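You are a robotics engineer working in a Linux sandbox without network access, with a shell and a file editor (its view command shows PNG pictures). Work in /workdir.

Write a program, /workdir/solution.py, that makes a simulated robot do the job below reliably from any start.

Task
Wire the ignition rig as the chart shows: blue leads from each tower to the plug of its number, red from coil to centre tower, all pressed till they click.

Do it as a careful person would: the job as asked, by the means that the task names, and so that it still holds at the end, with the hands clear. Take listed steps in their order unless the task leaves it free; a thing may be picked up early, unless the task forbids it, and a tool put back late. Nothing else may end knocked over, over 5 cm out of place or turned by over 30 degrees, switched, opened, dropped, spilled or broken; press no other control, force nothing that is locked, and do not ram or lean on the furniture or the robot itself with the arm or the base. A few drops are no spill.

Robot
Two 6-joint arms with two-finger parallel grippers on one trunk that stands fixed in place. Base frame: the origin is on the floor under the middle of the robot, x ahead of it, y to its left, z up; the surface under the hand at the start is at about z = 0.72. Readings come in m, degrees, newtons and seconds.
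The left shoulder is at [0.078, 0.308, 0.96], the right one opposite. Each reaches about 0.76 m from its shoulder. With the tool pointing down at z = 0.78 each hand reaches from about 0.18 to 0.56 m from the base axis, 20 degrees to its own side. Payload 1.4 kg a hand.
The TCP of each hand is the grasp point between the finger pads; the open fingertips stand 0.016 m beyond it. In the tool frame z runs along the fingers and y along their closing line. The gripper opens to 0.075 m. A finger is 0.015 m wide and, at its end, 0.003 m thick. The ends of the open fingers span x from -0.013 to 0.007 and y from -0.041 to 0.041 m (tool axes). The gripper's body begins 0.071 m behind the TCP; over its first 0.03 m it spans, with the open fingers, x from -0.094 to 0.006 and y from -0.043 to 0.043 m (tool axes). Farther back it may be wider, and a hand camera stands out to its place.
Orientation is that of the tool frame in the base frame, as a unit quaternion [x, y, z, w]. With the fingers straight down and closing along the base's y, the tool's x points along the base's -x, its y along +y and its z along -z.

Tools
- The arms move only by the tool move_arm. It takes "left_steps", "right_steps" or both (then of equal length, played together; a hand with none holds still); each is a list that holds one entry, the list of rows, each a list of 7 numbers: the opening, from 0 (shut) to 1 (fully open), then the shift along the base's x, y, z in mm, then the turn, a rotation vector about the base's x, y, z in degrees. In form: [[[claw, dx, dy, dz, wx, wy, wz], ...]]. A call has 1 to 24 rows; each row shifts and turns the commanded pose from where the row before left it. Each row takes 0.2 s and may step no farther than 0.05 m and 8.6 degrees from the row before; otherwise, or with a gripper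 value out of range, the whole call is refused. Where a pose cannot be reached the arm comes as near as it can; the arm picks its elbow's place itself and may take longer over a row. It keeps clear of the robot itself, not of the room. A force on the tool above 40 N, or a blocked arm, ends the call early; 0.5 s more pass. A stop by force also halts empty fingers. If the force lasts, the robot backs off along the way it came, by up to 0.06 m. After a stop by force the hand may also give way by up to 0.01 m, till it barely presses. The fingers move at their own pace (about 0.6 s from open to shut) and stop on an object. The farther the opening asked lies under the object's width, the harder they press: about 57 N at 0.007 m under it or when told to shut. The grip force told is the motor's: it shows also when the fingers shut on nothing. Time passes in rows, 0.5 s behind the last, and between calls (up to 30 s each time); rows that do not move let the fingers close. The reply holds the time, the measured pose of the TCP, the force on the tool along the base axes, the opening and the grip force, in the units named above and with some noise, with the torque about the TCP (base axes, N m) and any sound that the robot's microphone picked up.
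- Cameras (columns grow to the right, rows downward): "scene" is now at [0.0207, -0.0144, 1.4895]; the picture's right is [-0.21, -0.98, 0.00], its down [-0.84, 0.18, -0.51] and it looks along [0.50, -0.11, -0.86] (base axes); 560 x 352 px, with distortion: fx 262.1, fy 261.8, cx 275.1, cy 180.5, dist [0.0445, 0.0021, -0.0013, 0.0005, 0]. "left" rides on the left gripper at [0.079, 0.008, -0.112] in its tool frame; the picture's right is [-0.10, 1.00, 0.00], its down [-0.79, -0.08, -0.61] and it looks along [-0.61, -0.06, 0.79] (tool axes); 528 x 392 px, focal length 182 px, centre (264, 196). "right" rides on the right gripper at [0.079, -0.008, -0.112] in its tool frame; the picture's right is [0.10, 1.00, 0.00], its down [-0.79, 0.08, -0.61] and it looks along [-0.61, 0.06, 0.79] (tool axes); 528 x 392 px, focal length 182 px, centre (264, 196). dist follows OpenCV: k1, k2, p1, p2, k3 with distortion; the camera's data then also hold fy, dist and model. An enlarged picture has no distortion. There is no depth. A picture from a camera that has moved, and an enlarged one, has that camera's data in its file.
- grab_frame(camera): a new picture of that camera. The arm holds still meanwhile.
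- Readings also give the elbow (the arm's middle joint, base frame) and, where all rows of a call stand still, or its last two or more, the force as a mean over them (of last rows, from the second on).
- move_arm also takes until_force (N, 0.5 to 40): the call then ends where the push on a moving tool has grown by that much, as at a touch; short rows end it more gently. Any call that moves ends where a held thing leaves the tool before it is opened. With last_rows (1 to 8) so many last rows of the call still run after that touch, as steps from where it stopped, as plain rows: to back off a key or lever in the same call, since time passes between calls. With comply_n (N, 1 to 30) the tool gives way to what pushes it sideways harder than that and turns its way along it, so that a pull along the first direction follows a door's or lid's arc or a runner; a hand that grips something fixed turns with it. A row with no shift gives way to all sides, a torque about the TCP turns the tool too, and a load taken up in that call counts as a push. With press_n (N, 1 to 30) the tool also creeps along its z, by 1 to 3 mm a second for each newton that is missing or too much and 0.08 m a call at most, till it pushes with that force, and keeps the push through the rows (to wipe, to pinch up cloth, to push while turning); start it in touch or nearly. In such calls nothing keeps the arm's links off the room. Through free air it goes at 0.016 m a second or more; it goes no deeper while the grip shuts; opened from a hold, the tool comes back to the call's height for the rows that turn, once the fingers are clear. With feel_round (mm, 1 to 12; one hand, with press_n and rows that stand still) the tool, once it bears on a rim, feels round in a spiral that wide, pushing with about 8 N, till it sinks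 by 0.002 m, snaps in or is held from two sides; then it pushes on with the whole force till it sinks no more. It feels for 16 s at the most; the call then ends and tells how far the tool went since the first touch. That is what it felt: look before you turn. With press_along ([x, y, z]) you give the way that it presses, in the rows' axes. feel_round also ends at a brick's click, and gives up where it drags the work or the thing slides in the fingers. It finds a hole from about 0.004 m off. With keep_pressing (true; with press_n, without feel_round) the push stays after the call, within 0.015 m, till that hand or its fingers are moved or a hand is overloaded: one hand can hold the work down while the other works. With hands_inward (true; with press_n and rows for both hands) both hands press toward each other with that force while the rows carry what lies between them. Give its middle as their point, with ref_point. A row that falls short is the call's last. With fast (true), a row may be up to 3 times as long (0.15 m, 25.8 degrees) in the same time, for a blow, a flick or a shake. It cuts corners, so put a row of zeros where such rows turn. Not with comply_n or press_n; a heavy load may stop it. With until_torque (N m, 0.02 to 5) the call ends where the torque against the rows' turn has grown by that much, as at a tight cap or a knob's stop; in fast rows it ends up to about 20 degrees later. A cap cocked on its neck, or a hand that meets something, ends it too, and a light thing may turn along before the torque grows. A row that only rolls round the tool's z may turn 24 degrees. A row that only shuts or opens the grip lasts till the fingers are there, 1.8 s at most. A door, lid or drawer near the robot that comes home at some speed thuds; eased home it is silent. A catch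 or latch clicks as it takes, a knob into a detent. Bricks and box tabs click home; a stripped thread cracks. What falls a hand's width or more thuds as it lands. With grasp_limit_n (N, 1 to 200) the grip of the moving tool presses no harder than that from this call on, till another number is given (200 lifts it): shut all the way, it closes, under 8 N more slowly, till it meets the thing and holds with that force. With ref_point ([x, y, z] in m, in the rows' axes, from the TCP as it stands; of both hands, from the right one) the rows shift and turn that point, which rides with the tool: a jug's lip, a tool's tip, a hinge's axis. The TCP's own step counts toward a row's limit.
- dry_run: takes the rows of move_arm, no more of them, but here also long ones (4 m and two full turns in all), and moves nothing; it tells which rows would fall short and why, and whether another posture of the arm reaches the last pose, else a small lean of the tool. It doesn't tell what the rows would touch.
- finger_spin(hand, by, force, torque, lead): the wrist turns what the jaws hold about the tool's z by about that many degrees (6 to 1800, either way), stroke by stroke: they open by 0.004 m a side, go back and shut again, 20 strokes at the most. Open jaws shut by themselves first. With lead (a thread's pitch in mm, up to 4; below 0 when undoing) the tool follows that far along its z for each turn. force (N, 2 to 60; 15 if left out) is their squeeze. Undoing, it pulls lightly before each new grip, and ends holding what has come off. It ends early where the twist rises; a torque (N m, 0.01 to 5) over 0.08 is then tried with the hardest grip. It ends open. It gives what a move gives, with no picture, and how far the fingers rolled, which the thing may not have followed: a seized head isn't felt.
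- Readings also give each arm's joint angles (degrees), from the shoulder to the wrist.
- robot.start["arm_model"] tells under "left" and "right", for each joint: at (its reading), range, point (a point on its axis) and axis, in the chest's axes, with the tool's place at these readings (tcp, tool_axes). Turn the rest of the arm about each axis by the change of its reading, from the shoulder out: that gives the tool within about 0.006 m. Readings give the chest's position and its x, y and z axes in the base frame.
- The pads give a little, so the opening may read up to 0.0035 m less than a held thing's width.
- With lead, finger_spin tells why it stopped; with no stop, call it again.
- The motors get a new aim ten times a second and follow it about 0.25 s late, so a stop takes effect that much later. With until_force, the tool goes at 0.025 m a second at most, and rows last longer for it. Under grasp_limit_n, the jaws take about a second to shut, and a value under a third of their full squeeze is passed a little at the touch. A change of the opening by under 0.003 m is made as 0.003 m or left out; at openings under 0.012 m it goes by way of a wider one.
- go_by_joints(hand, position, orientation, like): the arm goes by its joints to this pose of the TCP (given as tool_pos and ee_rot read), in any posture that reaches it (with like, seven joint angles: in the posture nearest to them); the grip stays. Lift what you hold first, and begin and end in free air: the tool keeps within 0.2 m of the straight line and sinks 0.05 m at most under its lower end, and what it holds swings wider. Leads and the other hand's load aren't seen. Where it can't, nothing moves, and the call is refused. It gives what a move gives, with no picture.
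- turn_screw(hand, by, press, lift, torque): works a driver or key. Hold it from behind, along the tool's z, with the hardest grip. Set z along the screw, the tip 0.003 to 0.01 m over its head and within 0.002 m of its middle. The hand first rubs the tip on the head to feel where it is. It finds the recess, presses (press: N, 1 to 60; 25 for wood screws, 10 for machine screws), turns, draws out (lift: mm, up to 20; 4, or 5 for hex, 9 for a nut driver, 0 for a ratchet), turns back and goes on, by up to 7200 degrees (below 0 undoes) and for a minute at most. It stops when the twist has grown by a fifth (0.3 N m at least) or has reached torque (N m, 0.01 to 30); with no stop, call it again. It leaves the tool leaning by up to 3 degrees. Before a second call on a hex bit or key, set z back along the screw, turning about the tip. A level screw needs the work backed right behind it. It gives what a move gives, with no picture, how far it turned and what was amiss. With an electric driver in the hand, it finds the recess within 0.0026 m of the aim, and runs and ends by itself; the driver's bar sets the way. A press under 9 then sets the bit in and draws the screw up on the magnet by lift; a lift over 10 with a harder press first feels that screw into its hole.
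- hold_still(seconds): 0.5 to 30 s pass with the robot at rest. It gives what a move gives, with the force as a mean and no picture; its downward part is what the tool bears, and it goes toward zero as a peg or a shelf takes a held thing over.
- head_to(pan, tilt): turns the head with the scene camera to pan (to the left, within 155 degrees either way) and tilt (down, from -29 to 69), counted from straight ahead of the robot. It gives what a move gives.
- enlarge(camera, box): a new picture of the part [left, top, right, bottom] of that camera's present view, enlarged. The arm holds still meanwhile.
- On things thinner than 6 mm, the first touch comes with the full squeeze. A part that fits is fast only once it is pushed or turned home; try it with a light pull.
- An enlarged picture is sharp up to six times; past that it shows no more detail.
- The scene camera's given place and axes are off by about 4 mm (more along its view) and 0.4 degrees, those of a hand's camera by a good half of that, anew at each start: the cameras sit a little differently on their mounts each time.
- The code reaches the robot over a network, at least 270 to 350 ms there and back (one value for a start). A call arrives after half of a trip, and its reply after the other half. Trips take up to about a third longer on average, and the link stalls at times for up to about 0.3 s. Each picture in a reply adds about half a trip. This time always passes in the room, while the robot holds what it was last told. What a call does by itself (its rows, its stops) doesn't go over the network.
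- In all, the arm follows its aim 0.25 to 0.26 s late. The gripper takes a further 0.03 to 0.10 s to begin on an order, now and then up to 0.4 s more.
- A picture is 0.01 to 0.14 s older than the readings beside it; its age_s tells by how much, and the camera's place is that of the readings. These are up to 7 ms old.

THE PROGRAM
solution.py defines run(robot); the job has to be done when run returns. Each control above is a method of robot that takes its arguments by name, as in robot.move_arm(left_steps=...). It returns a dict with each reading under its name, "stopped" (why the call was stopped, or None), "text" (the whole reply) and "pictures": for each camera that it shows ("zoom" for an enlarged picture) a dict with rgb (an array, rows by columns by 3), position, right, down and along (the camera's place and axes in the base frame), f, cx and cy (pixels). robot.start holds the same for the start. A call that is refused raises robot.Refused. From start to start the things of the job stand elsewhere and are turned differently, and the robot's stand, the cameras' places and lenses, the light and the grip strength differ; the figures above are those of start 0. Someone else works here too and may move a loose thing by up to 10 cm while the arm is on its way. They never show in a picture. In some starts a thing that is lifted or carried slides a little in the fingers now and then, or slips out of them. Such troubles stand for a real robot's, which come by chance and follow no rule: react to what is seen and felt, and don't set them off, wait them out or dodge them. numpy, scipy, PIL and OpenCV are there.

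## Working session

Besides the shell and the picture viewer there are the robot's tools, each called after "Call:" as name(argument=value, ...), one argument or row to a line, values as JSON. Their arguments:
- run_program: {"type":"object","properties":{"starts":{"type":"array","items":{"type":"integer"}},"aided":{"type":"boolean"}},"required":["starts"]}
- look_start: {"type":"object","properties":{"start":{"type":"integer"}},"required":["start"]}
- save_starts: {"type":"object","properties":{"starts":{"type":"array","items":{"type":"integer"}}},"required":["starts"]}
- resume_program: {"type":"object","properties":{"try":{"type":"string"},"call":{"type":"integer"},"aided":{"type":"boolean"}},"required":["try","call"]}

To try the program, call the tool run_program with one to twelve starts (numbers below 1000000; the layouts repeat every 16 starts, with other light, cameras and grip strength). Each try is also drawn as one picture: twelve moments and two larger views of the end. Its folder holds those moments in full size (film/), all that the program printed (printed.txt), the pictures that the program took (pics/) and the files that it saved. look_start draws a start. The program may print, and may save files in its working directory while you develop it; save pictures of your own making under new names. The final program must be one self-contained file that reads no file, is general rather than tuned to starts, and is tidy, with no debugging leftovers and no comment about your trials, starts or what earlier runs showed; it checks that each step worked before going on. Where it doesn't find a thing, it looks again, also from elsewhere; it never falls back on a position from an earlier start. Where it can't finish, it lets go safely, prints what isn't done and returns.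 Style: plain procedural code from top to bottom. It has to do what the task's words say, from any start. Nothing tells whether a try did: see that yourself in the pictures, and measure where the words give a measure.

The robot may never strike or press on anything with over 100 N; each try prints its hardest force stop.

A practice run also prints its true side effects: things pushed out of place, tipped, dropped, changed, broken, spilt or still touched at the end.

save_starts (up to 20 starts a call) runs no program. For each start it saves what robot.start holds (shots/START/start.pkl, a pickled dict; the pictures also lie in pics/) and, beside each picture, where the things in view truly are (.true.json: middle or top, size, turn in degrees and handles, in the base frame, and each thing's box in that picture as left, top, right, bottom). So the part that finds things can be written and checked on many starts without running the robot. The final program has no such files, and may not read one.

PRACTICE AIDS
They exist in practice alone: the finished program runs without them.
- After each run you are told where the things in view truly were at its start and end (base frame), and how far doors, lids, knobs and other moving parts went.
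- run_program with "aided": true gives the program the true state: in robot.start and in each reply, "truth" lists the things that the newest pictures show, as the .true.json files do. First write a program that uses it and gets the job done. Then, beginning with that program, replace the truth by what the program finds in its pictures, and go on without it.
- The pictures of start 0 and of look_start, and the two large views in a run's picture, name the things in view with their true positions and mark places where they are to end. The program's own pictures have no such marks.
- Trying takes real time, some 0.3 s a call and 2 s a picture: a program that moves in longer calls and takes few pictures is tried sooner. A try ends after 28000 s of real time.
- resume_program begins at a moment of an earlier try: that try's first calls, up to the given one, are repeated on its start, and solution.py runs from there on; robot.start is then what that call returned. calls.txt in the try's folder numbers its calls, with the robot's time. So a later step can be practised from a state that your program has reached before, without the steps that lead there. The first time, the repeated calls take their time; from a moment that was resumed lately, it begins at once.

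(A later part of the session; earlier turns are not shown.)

View /workdir/runs/019_start3/film.png

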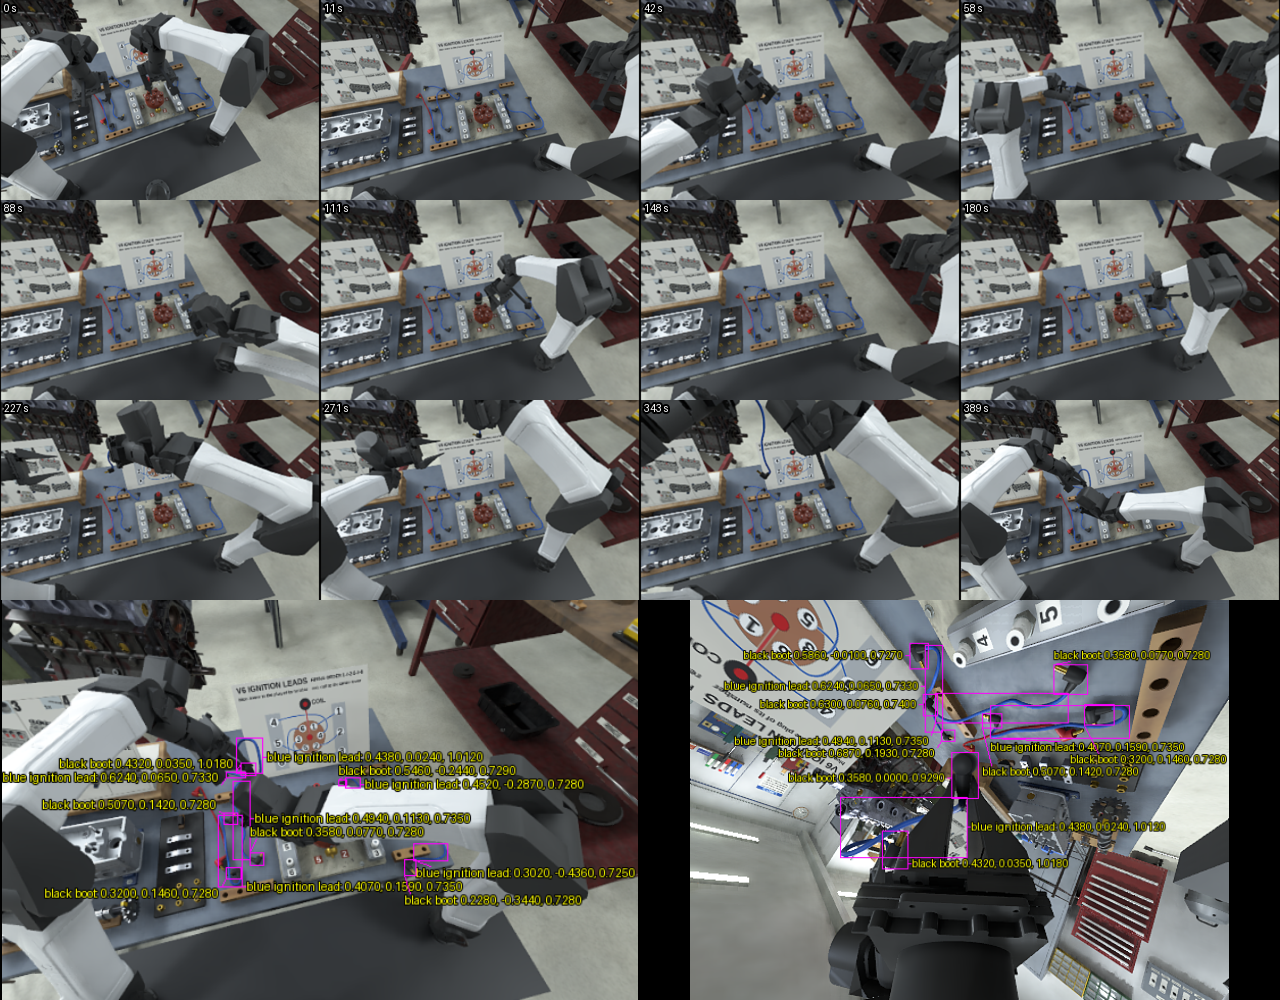

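```bash
cd /workdir && wc -l src/*.py && cat mk.sh
```

```text
    80 src/base.py
    40 src/dev_tail.py
    15 src/e1.py
    19 src/e10.py
    33 src/e11.py
    31 src/e2.py
    22 src/e3.py
    35 src/e4.py
    33 src/e5.py
    15 src/e6.py
    22 src/e7.py
    51 src/e8.py
    39 src/e9.py
   271 src/p1_head.py
   294 src/p2_cam.py
   223 src/p3_move.py
   128 src/p4_see.py
   175 src/p5_trace.py
   126 src/p6_pick.py
   100 src/p7_plan.py
   271 src/p8_air.py
   129 src/p9_seat.py
  2152 total
#!/bin/bash
cd /workdir; cat "$@" > solution.py
```

```bash
cd /workdir && cat src/p1_head.py src/p2_cam.py
```

```text
"""Wire the ignition rig: six blue leads from tower to plug, the red one from coil to centre tower.

For each lead one hand lifts it off the bench by its cable. The other hand takes a dangling boot
along its pin, the first hand then takes the second boot likewise, and each hand presses its boot
into its socket. Lengths are in metres and angles in radians unless said otherwise.
"""
from itertools import permutations
from types import SimpleNamespace

import cv2
import numpy as np
from scipy import ndimage
from scipy.optimize import least_squares
from scipy.spatial import cKDTree
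from scipy.spatial.transform import Rotation

cv2.setNumThreads(1)

# ---------------------------------------------------------------- the robot

SIDE = {"left": 1.0, "right": -1.0}
OTHER = {"left": "right", "right": "left"}
JOINT_LOW = np.radians([-100, -88, 22, -88, 2, -118])
JOINT_HIGH = np.radians([100, 118, 170, 88, 178, 118])
TCP_FROM_WRIST = np.array([0.044, 0.0, 0.1663])
FULL_OPENING = 0.075
UP = np.array([0.0, 0.0, 1.0])
# Balls that wrap a finger: x, y (outward from its pad), z, radius.
FINGER_BALLS = np.array([
    [0.001, 0.0015, 0.0125, 0.0037], [-0.004, 0.0015, 0.0125, 0.0037],
    [0.001, 0.003, 0.004, 0.005], [-0.008, 0.003, 0.004, 0.005],
    [0.000, 0.004, -0.007, 0.007], [-0.013, 0.004, -0.007, 0.007],
    [-0.002, 0.006, -0.021, 0.009], [-0.020, 0.006, -0.021, 0.009],
    [-0.005, 0.009, -0.038, 0.012], [-0.033, 0.009, -0.038, 0.012],
    [-0.008, 0.012, -0.058, 0.015], [-0.041, 0.012, -0.058, 0.015], [-0.074, 0.012, -0.062, 0.015]])
# Balls that wrap the gripper's body, its motors, the camera and its bracket (tool frame).
HAND_BALLS = np.array(
    [[x, y, -0.085, 0.018] for x in (-0.009, -0.044, -0.079) for y in (-0.028, 0.0, 0.028)]
    + [[-0.044, 0.0, z, 0.034] for z in (-0.115, -0.145, -0.175)]
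    + [[0.088, 0.0, -0.123, 0.021], [0.052, 0.0, -0.126, 0.013], [0.018, 0.0, -0.126, 0.013]])

# ---------------------------------------------------------------- the bench, in the rig's frame
# The origin is on the floor under the cap's middle and x points at the coil.

TABLE_Z = 0.72
SOCKETS = {"centre tower": (0.0, 0.0, 0.845), "coil": (0.118, 0.0, 0.833)}
for _place, _number in enumerate((1, 4, 2, 5, 3, 6)):  # the firing order, clockwise
    _angle = np.radians(-30 - 60 * _place)
    SOCKETS["tower %d" % _number] = (0.042 * np.cos(_angle), 0.042 * np.sin(_angle), 0.825)
    SOCKETS["plug %d" % _number] = (0.075 - 0.075 * ((_number - 1) % 3), -0.12 if _number < 4 else 0.12, 0.789)
SOCKETS = {name: np.array(place) for name, place in SOCKETS.items()}
RACK_HOLES = np.array([[x, y, 0.742] for x in (-0.109, 0.211)
                       for y in (0.301, 0.263, 0.225, 0.187, -0.187, -0.225, -0.263)])
LANDMARKS = np.vstack([list(SOCKETS.values()), RACK_HOLES])
TABLE = (-0.167, 0.55, -0.335, 1.3)
# Boxes (x from, x to, y from, y to, top) and upright cylinders (x, y, radius, top).
BOXES = np.array([
    TABLE + (TABLE_Z,), (-0.12, 0.152, -0.15, 0.15, 0.728),
    (-0.112, 0.098, 0.098, 0.142, 0.762), (-0.112, 0.098, -0.142, -0.098, 0.762),
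    (-0.122, -0.096, 0.171, 0.317, 0.742), (0.198, 0.224, 0.171, 0.317, 0.742),
    (-0.122, -0.096, -0.279, -0.171, 0.742), (0.198, 0.224, -0.279, -0.171, 0.742),
    (-0.092, -0.05, -0.02, 0.02, 0.765),
    (-0.12, 0.18, 0.355, 0.48, 0.725), (-0.11, 0.17, 0.37, 0.47, 0.76),
    (-0.14, 0.18, 0.5, 1.3, 0.85), (0.19, 0.55, 0.45, 1.3, 0.93), (0.27, 0.55, 0.47, 1.3, 1.1)])
CYLINDERS = np.array([(0.0, 0.0, 0.06, 0.798), (0.0, 0.0, 0.045, 0.806), (0.118, 0.0, 0.027, 0.812)]
                     + [(x, y, 0.0095, z) for x, y, z in SOCKETS.values()])
CHART_LEAN = 0.22
CHART_HEIGHT = 0.34

S = SimpleNamespace()  # all that the program knows about the present run


# ---------------------------------------------------------------- geometry

def unit(v):
    v = np.asarray(v, float)
    return v / np.maximum(np.linalg.norm(v, axis=-1, keepdims=True), 1e-12)


def norm(v):
    return np.linalg.norm(v, axis=-1)


def dot(a, b):
    return (np.asarray(a) * b).sum(-1)


def turn(axis, angle):
    """Rotation matrices about the coordinate axis 0, 1 or 2."""
    angle = np.asarray(angle, float)
    i, j = (axis + 1) % 3, (axis + 2) % 3
    R = np.zeros(angle.shape + (3, 3))
    R[..., axis, axis] = 1
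    R[..., i, i] = R[..., j, j] = np.cos(angle)
    R[..., j, i] = np.sin(angle)
    R[..., i, j] = -R[..., j, i]
    return R


def rotation(vector):
    return Rotation.from_rotvec(vector).as_matrix()


def rotvec(R):
    return Rotation.from_matrix(R).as_rotvec()


def pose(R, p):
    R, p = np.asarray(R, float), np.asarray(p, float)
    T = np.zeros(np.broadcast_shapes(R.shape[:-2], p.shape[:-1]) + (4, 4))
    T[..., :3, :3], T[..., :3, 3], T[..., 3, 3] = R, p, 1
    return T


def frame(z, x, p):
    """Pose at p with the given z axis and with its x axis as near to x as can be."""
    z = unit(z)
    x = unit(x - dot(x, z)[..., None] * z)
    x, z = np.broadcast_arrays(x, z)
    return pose(np.stack([x, np.cross(z, x), z], -1), p)


def inverse(T):
    R = np.swapaxes(T[..., :3, :3], -1, -2)
    return pose(R, -(R @ T[..., :3, 3:])[..., 0])


def carry(T, points):
    """Points given in the frame T, expressed in the frame that T is given in."""
    points = np.asarray(points, float)
    if points.ndim == 1:
        return T[..., :3, :3] @ points + T[..., :3, 3]
    return points @ np.swapaxes(T[..., :3, :3], -1, -2) + T[..., None, :3, 3]


def shifted(T, shift):
    return pose(T[..., :3, :3], T[..., :3, 3] + shift)


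def nudge(six):
    return pose(rotation(six[3:]), six[:3])


def heading(angle):
    return np.stack([np.cos(angle), np.sin(angle), np.zeros_like(angle)], -1)


def arm_chain(hand, q):
    """Tool pose, and the places of shoulder, elbow, wrist and wrist motor, for joint angles q."""
    s = SIDE[hand]
    R = turn(2, -s * q[..., 0])
    shoulder = np.array([0.06, 0.3 * s, 0.96]) + R @ [0.02, 0, 0]
    R = R @ turn(1, q[..., 1])
    elbow = shoulder + R @ [0, 0, 0.264]
    R = R @ turn(1, q[..., 2] - np.pi / 2)
    wrist = elbow + R @ [0.245, 0, 0.06]
    R = R @ turn(1, q[..., 3])
    centre = wrist + R @ [0.074, 0, 0]
    motor = centre + R @ [0, 0, 0.05]
    R = R @ turn(2, s * (q[..., 4] - np.pi / 2)) @ turn(0, -s * q[..., 5]) @ turn(1, np.pi / 2)
    return pose(R, centre + R @ TCP_FROM_WRIST), shoulder, elbow, wrist, motor


def forward(hand, q):
    return arm_chain(hand, q)[0]


def gravity_load(hand, q):
    """Rough torques (N m) that the arm's own weight puts on its joints."""
    T, _, elbow, wrist, motor = arm_chain(hand, q[..., None, :] + 1e-4 * np.eye(7, 6))
    energy = 9.8 * (1.25 * elbow + 0.7 * wrist + 0.35 * motor + carry(T, [-0.024, 0, -0.12]))[..., 2]
    return (energy[..., 6:] - energy[..., :6]) / 1e-4


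def joints_for(hand, T):
    """Joint angles that put the tool at T; NaN where it is out of reach."""
    s = SIDE[hand]
    R = T[..., :3, :3]
    w = T[..., :3, 3] - R @ TCP_FROM_WRIST - [0.06, 0.3 * s, 0.96]
    bearing = np.arctan2(w[..., 1], w[..., 0])
    M = turn(2, -bearing) @ R @ turn(1, -np.pi / 2)
    yaw = np.arcsin(np.clip(M[..., 1, 0], -1, 1))
    pitch = np.arctan2(-M[..., 2, 0], M[..., 0, 0])
    roll = np.arctan2(-M[..., 1, 2], M[..., 1, 1])
    out = np.hypot(w[..., 0], w[..., 1]) - 0.02 - 0.074 * np.cos(pitch)
    up = w[..., 2] + 0.074 * np.sin(pitch)
    upper, fore = 0.264, np.hypot(0.245, 0.06)
    c = (out ** 2 + up ** 2 - upper ** 2 - fore ** 2) / (2 * upper * fore)
    bend = np.arccos(np.where(np.abs(c) <= 1, c, np.nan))
    q2 = np.arctan2(out, up) - np.arctan2(fore * np.sin(bend), upper + fore * np.cos(bend))
    q3 = bend + np.arctan2(0.06, 0.245)
    return np.stack([-s * bearing, q2, q3, pitch - q2 - q3 + np.pi / 2, np.pi / 2 + s * yaw, -s * roll], -1)


def joint_room(hand, q):
    """How far the true joint angles q are from the nearest end stop; negative where out of reach."""
    read = q - S.calibration[OFFSETS[hand]]
    return np.nan_to_num(np.minimum(read - JOINT_LOW, JOINT_HIGH - read).min(-1), nan=-9.0)


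# ---------------------------------------------------------------- clearances

def hand_balls(opening):
    finger = FINGER_BALLS + [0, opening / 2, 0, 0]
    return np.vstack([finger, finger * [1, -1, 1, 1], HAND_BALLS])


def arm_balls(hand, q, opening):
    """Centres and radii of balls that wrap hand and arm; the fingers come first."""
    T, shoulder, elbow, wrist, motor = arm_chain(hand, q)
    balls = hand_balls(opening)
    links = [motor, wrist] + [elbow + t * (wrist - elbow) for t in (0.75, 0.5, 0.25, 0.0)]
    links += [shoulder + t * (elbow - shoulder) for t in (0.7, 0.4)]
    centres = np.concatenate([carry(T, balls[:, :3]), np.stack(links, -2)], -2)
    return centres, np.r_[balls[:, 3], 0.042, 0.048, 0.045, 0.045, 0.05, 0.06, 0.05, 0.05]


def box_distance(dx, dy, dz):
    outside = np.sqrt(np.maximum(dx, 0) ** 2 + np.maximum(dy, 0) ** 2 + np.maximum(dz, 0) ** 2)
    return outside + np.minimum(np.maximum(np.maximum(dx, dy), dz), 0)


def bench_distance(points):
    """Signed distance from base-frame points to the bench and all that stands on it."""
    x, y, z = np.moveaxis(to_rig(points).astype(np.float32), -1, 0)
    d = np.full(x.shape, 1.0, np.float32)
    for x0, x1, y0, y1, top in BOXES.astype(np.float32):
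        d = np.minimum(d, box_distance(np.maximum(x0 - x, x - x1), np.maximum(y0 - y, y - y1), z - top))
    near = (np.abs(x - 0.02) < 0.22) & (np.abs(y) < 0.22) & (z < 0.96)
    xn, yn, zn = x[near][:, None], y[near][:, None], z[near][:, None]
    posts = np.vstack([CYLINDERS] + [np.r_[SOCKETS[name][:2], 0.009, SOCKETS[name][2] + 0.025] for name in S.plugged])
    radial = np.hypot(xn - posts[:, 0], yn - posts[:, 1]) - posts[:, 2]
    d[near] = np.minimum(d[near], box_distance(radial, -1.0, zn - posts[:, 3]).min(-1))
    cx, cy, yaw, half = S.chart
    ahead = (x - cx) * np.cos(yaw) + (y - cy) * np.sin(yaw)
    aside = (y - cy) * np.cos(yaw) - (x - cx) * np.sin(yaw)
    front = (z - TABLE_Z) * np.sin(CHART_LEAN) - ahead * np.cos(CHART_LEAN)
    return np.minimum(d, box_distance(front, np.abs(aside) - half, z - TABLE_Z - CHART_HEIGHT))


def trunk_distance(points):
    """Signed distance to the plate that carries the arms and to the camera's mast."""
    x, y, z = np.moveaxis(points, -1, 0)
    plate = box_distance(np.abs(x - 0.035) - 0.12, np.abs(y) - 0.41, np.abs(z - 0.86) - 0.04)
    return np.minimum(plate, np.hypot(x + 0.03, y) - 0.08)


def room_gaps(hand, q, opening):
    """Gap between each ball of the arm and the fixed things."""
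    centres, radii = arm_balls(hand, q, opening)
    d = np.minimum(bench_distance(centres), trunk_distance(centres)) - radii
    d[..., -2:] = np.maximum(d[..., -2:], 0.05)
    own = norm(centres[..., :-8, None, :] - centres[..., None, -2:, :]).min(-1) - radii[:-8] - 0.045
    d[..., :-8] = np.minimum(d[..., :-8], own)
    return d


def arms_gap(hand, q, opening, other_q, other_opening):
    """Smallest gap between the two arms."""
    a, ra = arm_balls(hand, q, opening)
    b, rb = arm_balls(OTHER[hand], other_q, other_opening)
    square = dot(a, a)[..., :, None] + dot(b, b)[..., None, :] - 2 * a @ np.swapaxes(b, -1, -2)
    return (np.sqrt(np.maximum(square, 0)) - ra[:, None] - rb).min((-1, -2))


def sight_gap(eye, target, centres, radii):
    """By how much the balls miss the line of sight from eye to target."""
    eye, span = np.asarray(eye)[..., None, :], (np.asarray(target) - eye)[..., None, :]
    t = np.clip(dot(centres - eye, span) / dot(span, span), 0, 1)
    return (norm(centres - eye - t[..., None] * span) - radii).min(-1)


# ---------------------------------------------------------------- cameras and calibration
# The calibration holds the rig's place (x, y, z, yaw), the scene camera's mounting error, and for
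# each arm its joints' offsets, how they give under load, and its camera's mounting error.

SCENE_PART = slice(4, 10)
OFFSETS = {"left": slice(10, 16), "right": slice(28, 34)}
GIVE = {"left": slice(16, 22), "right": slice(34, 40)}
MOUNT_PART = {"left": slice(22, 28), "right": slice(40, 46)}
USUAL_GIVE = np.array([0.0, 0.0012, 0.001, 0.006, 0.009, 0.005])
CALIBRATION_SPREAD = np.r_[0.05, 0.05, 0.002, 0.1, 0.004, 0.004, 0.006, [0.006] * 3,
                           np.tile(np.r_[[0.011] * 3, [0.03] * 3, 0.4 * USUAL_GIVE + 1e-5, [0.0025] * 3, [0.004] * 3], 2)]
SCENE_PLAY = np.r_[[0.0002] * 3, [0.0003] * 3]
JOINT_PLAY = np.array([0.003, 0.002, 0.002, 0.0026, 0.0026, 0.003])
MOUNT = {hand: frame([-0.6094, -0.06 * s, 0.7906], np.array([-0.098 * s, 0.9952, 0.0]), [0.0795, 0.0078 * s, -0.1116])
         for hand, s in SIDE.items()}


def rig_pose(calibration=None):
    c = S.calibration if calibration is None else calibration
    return pose(turn(2, c[3]), c[:3])


def to_rig(points):
    T = rig_pose()
    return (points - T[:3, 3]) @ T[:3, :3]


def socket_place(name):
    return carry(rig_pose(), SOCKETS[name])


def mount(hand, calibration=None):
    c = S.calibration if calibration is None else calibration
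    return MOUNT[hand] @ nudge(c[MOUNT_PART[hand]])


def joint_error(hand, load, calibration):
    return calibration[OFFSETS[hand]] + (USUAL_GIVE + calibration[GIVE[hand]]) * load


def camera_pose(view, calibration, play=np.zeros(6)):
    if view.camera == "scene":
        return view.told @ nudge(calibration[SCENE_PART] + play)
    q = view.joints + joint_error(view.camera, view.load, calibration) + play
    return forward(view.camera, q) @ mount(view.camera, calibration)


def make_view(camera, picture):
    """A picture with its camera's data; view.T is the calibrated pose of the camera."""
    told = frame(picture["along"], np.asarray(picture["right"], float), picture["position"])
    view = SimpleNamespace(camera=camera, rgb=np.asarray(picture["rgb"]), told=told, f=picture["f"],
                           centre=np.array([picture["cx"], picture["cy"]], float))
    view.size = np.array(view.rgb.shape[1::-1])
    view.slack = 0.0012 if camera == "scene" else 0.003
    if camera != "scene":
        view.joints = joints_for(camera, told @ inverse(MOUNT[camera]))
        view.load = gravity_load(camera, view.joints)
    view.T = camera_pose(view, S.calibration)
    return view


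def project(view, points, T=None):
    T = view.T if T is None else T
    local = (np.asarray(points, float) - T[:3, 3]) @ T[:3, :3]
    return view.centre + view.f * local[..., :2] / np.maximum(local[..., 2:], 1e-3)


def depth(view, points):
    return (points - view.T[:3, 3]) @ view.T[:3, 2]


def rays(view, pixels):
    flat = (np.asarray(pixels, float) - view.centre) / view.f
    return unit(np.concatenate([flat, np.ones(flat.shape[:-1] + (1,))], -1) @ view.T[:3, :3].T)


def at_height(view, pixels, z):
    d = rays(view, pixels)
    return view.T[:3, 3] + d * (z - view.T[2, 3]) / np.minimum(d[..., 2:], -1e-3)


def inside(view, pixels, border=0):
    return ((pixels >= border) & (pixels <= view.size - 1 - border)).all(-1)


def sample(image, pixels, outside=0.0):
    """Bilinear samples of a float32 image at an array of pixel positions."""
    flat = np.asarray(pixels, np.float32).reshape(-1, 2)
    count = len(flat)
    flat = np.vstack([flat, np.zeros((1024 - count % 1024, 2), np.float32)]).reshape(-1, 1024, 2)
    got = cv2.remap(image, flat, None, cv2.INTER_LINEAR, borderValue=(outside,) * 4)
    return got.reshape((-1,) + image.shape[2:])[:count].reshape(np.shape(pixels)[:-1] + image.shape[2:])


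def camera_now(camera):
    if camera == "scene":
        return S.scene.told @ nudge(S.calibration[SCENE_PART])
    return tool(camera) @ mount(camera)


def look(camera, points, margin, most=6.0):
    """An enlarged picture that holds the points with a margin around them."""
    whole = S.scene if camera == "scene" else S.hand_view
    points = np.reshape(points, (-1, 3))
    T = camera_now(camera)
    pixels = np.clip(project(whole, points, T), 0, whole.size)
    pad = margin * whole.f / np.maximum((points - T[:3, 3]) @ T[:3, 2], 0.05)[:, None]
    low, high = (pixels - pad).min(0), (pixels + pad).max(0)
    size = whole.size * np.clip(((high - low) / whole.size).max(), 1 / most, 1.0)
    corner = np.clip((low + high - size) / 2, 0, whole.size - size)
    box = [int(round(v)) for v in np.r_[corner, corner + size]]
    return make_view(camera, call("enlarge", camera=camera, box=box)["pictures"]["zoom"])


def in_sight(camera, point):
    """Whether a camera has the point in its picture, with no part of the robot in the way."""
    whole, T = S.scene if camera == "scene" else S.hand_view, camera_now(camera)
    eye = T[:3, 3] + 0.04 * unit(point - T[:3, 3])
    clear = all(sight_gap(eye, point, *arm_balls(hand, joints(hand), opening(hand))) > 0 for hand in SIDE)
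    return clear and dot(point - eye, T[:3, 2]) > 0 and inside(whole, project(whole, point, T), 12)


def dark_holes(view):
    """Dark ellipses in a picture, as rows of x, y and longer diameter in pixels."""
    grey = cv2.GaussianBlur(view.rgb.max(2).astype(np.float32), (0, 0), 0.6)
    groups = []
    for level in (28, 36, 46, 58, 72, 88, 105, 125, 150, 175):
        contours, tree = cv2.findContours((grey < level).astype(np.uint8), cv2.RETR_CCOMP, cv2.CHAIN_APPROX_NONE)
        for k, contour in enumerate(contours):
            if tree[0, k, 3] >= 0 or not 8 <= len(contour) <= 330:
                continue
            (x, y), (a, b), _ = cv2.fitEllipse(contour)
            if not (min(a, b) >= max(3, 0.3 * max(a, b)) and 0.9 < cv2.contourArea(contour) / (np.pi * a * b / 4) < 1.1):
                continue
            same = [g for g in groups if abs(g[0][0] - x) + abs(g[0][1] - y) < 0.3 * g[0][2] + 1]
            if same:
                same[0].append((x, y, max(a, b) + 1))
            else:
                groups.append([(x, y, max(a, b) + 1)])
    return np.array([g[len(g) // 2] for g in groups if len(g) >= 2]).reshape(-1, 3)


def pair_up(pixels, holes, tolerance):
    """Indices of the expected pixels that have a hole near them, and of those holes."""
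    d = norm(pixels[:, None] - holes[None, :, :2])
    near = np.flatnonzero(d.min(1) < tolerance)
    return near, d.argmin(1)[near]


def slopes(function, x, step=1e-5):
    value = function(x)
    return value, np.stack([(function(x + step * e) - value) / step for e in np.eye(len(x))], -1)


def update_calibration(measure, noise, extra_spread):
    """Iterated Kalman update; measure(calibration, extra) gives residuals that should vanish."""
    count = len(S.calibration)
    prior = np.r_[S.calibration, 0 * extra_spread]
    P = np.diag(np.r_[np.zeros(count), extra_spread ** 2])
    P[:count, :count] = S.covariance
    x = prior.copy()
    for _ in range(3):
        r, J = slopes(lambda v: measure(v[:count], v[count:]), x)
        innovation = J @ P @ J.T + noise ** 2 * np.eye(len(r))
        gain = np.linalg.solve(innovation, J @ P).T
        surprise = J @ (x - prior) - r
        x = prior + gain @ surprise
    if surprise @ np.linalg.solve(innovation, surprise) > 4 * len(r) + 40:
        return None
    S.calibration = x[:count]
    P = (P - gain @ J @ P)[:count, :count]
    S.covariance = (P + P.T) / 2
    return x[count:]


def register(view, search=0.02, least=5):
    """Match the rig's holes in a picture, refine the calibration and pin the picture's pose to the rig."""
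    holes = dark_holes(view)
    marks = carry(rig_pose(), LANDMARKS)
    expected = project(view, marks)
    if len(holes) < least:
        return False
    best = (np.array([], int),) * 2
    for k in np.flatnonzero(inside(view, expected, -search * view.f)):
        for hole in holes[norm(holes[:, :2] - expected[k]) < search * view.f]:
            seen, aimed = rays(view, hole[:2]), rays(view, expected[k])
            for roll in (0.0,) if search < 0.05 else (0.0, -0.03, 0.03, -0.06, 0.06):
                T = pose(rotation(np.cross(seen, aimed) + roll * aimed) @ view.T[:3, :3], view.T[:3, 3])
                pairs = pair_up(project(view, marks, T), holes, min(0.015, search / 2) * view.f)
                if len(pairs[0]) > len(best[0]):
                    best = pairs
    i, j = best
    leeway = search * np.r_[[0.1] * 3, [0.5] * 3]
    for tolerance in (0.01 * view.f + 1, 0.003 * view.f + 1, 1.2):
        if len(i) < least:
            return False
        fit = least_squares(lambda e: np.r_[(project(view, marks[i], view.T @ nudge(e)) - holes[j, :2]).ravel() / 0.4,
                                            e / leeway], np.zeros(6), loss="soft_l1", x_scale=0.01)
        i, j = pair_up(project(view, marks, view.T @ nudge(fit.x)), holes, tolerance)
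    if len(i) < least:
        return False

    def measure(calibration, play):
        T = camera_pose(view, calibration, play)
        return (project(view, carry(rig_pose(calibration), LANDMARKS[i]), T) - holes[j, :2]).ravel()

    play = update_calibration(measure, 0.35, SCENE_PLAY if view.camera == "scene" else JOINT_PLAY)
    if play is not None:
        view.T, view.slack = camera_pose(view, S.calibration, play), 0.0008
    return play is not None


def rig_guess(view):
    """The rig's x, y and yaw that explain the most holes of a scene picture, and how many they are."""
    holes = dark_holes(view)
    towers = np.array([place for name, place in SOCKETS.items() if name.startswith("tower")])
    tops = at_height(view, holes[:, :2], towers[0, 2])
    best = (0, None)
    for a, b in permutations(range(len(holes)), 2):
        seen = tops[b] - tops[a]
        if a > b or norm(seen) > 0.09:
            continue
        for m, n in permutations(range(6), 2):
            known = towers[n] - towers[m]
            if abs(norm(seen) - norm(known)) < 0.003:
                yaw = (np.arctan2(seen[1], seen[0]) - np.arctan2(known[1], known[0]) + np.pi) % (2 * np.pi) - np.pi
                place = np.r_[(tops[a] - turn(2, yaw) @ towers[m])[:2], 0.0, yaw]
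                count = len(pair_up(project(view, carry(rig_pose(place), LANDMARKS)), holes, 0.007 * view.f)[0])
                if count > best[0] and abs(yaw) < np.pi / 2:
                    best = (count, place)
    return best


def find_rig():
    """Find the rig by its brown cap and the pattern of its holes, and aim the head at it."""
    pan, tilt = S.last["head pan, tilt"]
    for aim in ((pan, tilt), (0, 58), (35, 55), (-35, 55)):
        point_head(*aim)
        view = S.scene
        r, g, b = np.moveaxis(view.rgb.astype(np.float32), -1, 0)
        places = at_height(view, np.stack(np.meshgrid(*map(np.arange, view.size)), -1), 0.8)
        brown = (r > 1.6 * g) & (r > 1.7 * b) & (r > 40) & (norm(places[..., :2] - [0.3, 0]) < 0.45)
        density = cv2.GaussianBlur(brown.astype(np.float32), (0, 0), 0.025 * view.f)
        for _ in range(3):
            cap = places[np.unravel_index(density.argmax(), density.shape)]
            density[norm(places - cap) < 0.1] = 0
            close = look("scene", cap, 0.15)
            count, place = rig_guess(close)
            if count < 10:
                continue
            S.calibration[:4] = place
            middle = carry(rig_pose(), [0.03, 0.02, 0.85]) - view.T[:3, 3]
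            point_head(np.degrees(np.arctan2(middle[1], middle[0])), np.degrees(np.arctan2(-middle[2], norm(middle[:2]))))
            if register(look("scene", carry(rig_pose(), LANDMARKS[:14]), 0.025), 0.03, 8):
                register(look("scene", carry(rig_pose(), LANDMARKS), 0.025))
                return True
    return False


def point_head(pan, tilt):
    call("head_to", pan=float(pan), tilt=float(np.clip(tilt, -29, 69)))
    S.scene = make_view("scene", call("grab_frame", camera="scene")["pictures"]["scene"])


def viewing_poses(hand, target, near, far, rise=(0.55, 1.0), count=6000):
    """Random joint angles, clear of everything, from which the hand's camera sees the target past its fingers."""
    up = S.random.uniform(*rise, (count, 1))
    away = heading(S.random.uniform(0, 2 * np.pi, count)) * np.sqrt(1 - up * up) + up * UP
    eye = target + away * S.random.uniform(near, far, (count, 1))
    sight = frame(-away, S.random.normal(size=(count, 3)), eye)
    sight = sight @ pose(turn(0, -S.random.uniform(0.25, 0.5, count)), np.zeros(3))
    q = joints_for(hand, sight @ inverse(mount(hand)))
    q = q[joint_room(hand, q) > 0.08][:400]
    clear = room_gaps(hand, q, FULL_OPENING).min(-1) > 0.055
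    return q[clear & (arms_gap(hand, q, FULL_OPENING, joints(OTHER[hand]), FULL_OPENING) > 0.05)]


def calibrate_arm(hand):
    """Look at the rig from postures that differ as much as they can."""
    target = carry(rig_pose(), [0.02, 0.0, 0.81])
    options = viewing_poses(hand, target, 0.22, 0.4)
    visited, good = [joints(hand)], 0
    for _ in range(10):
        if good >= 6 or not len(options):
            break
        novelty = np.min([norm((options - q) * [1, 1, 1, 1, 1, 0.7]) for q in visited], 0)
        q = options[novelty.argmax()]
        visited.append(q)
        if travel({hand: q}):
            view = look(hand, carry(rig_pose(), LANDMARKS[:14]), 0.03)
            good += register(view, 0.16 if good < 2 else 0.06, 7)
    return good >= 3
```

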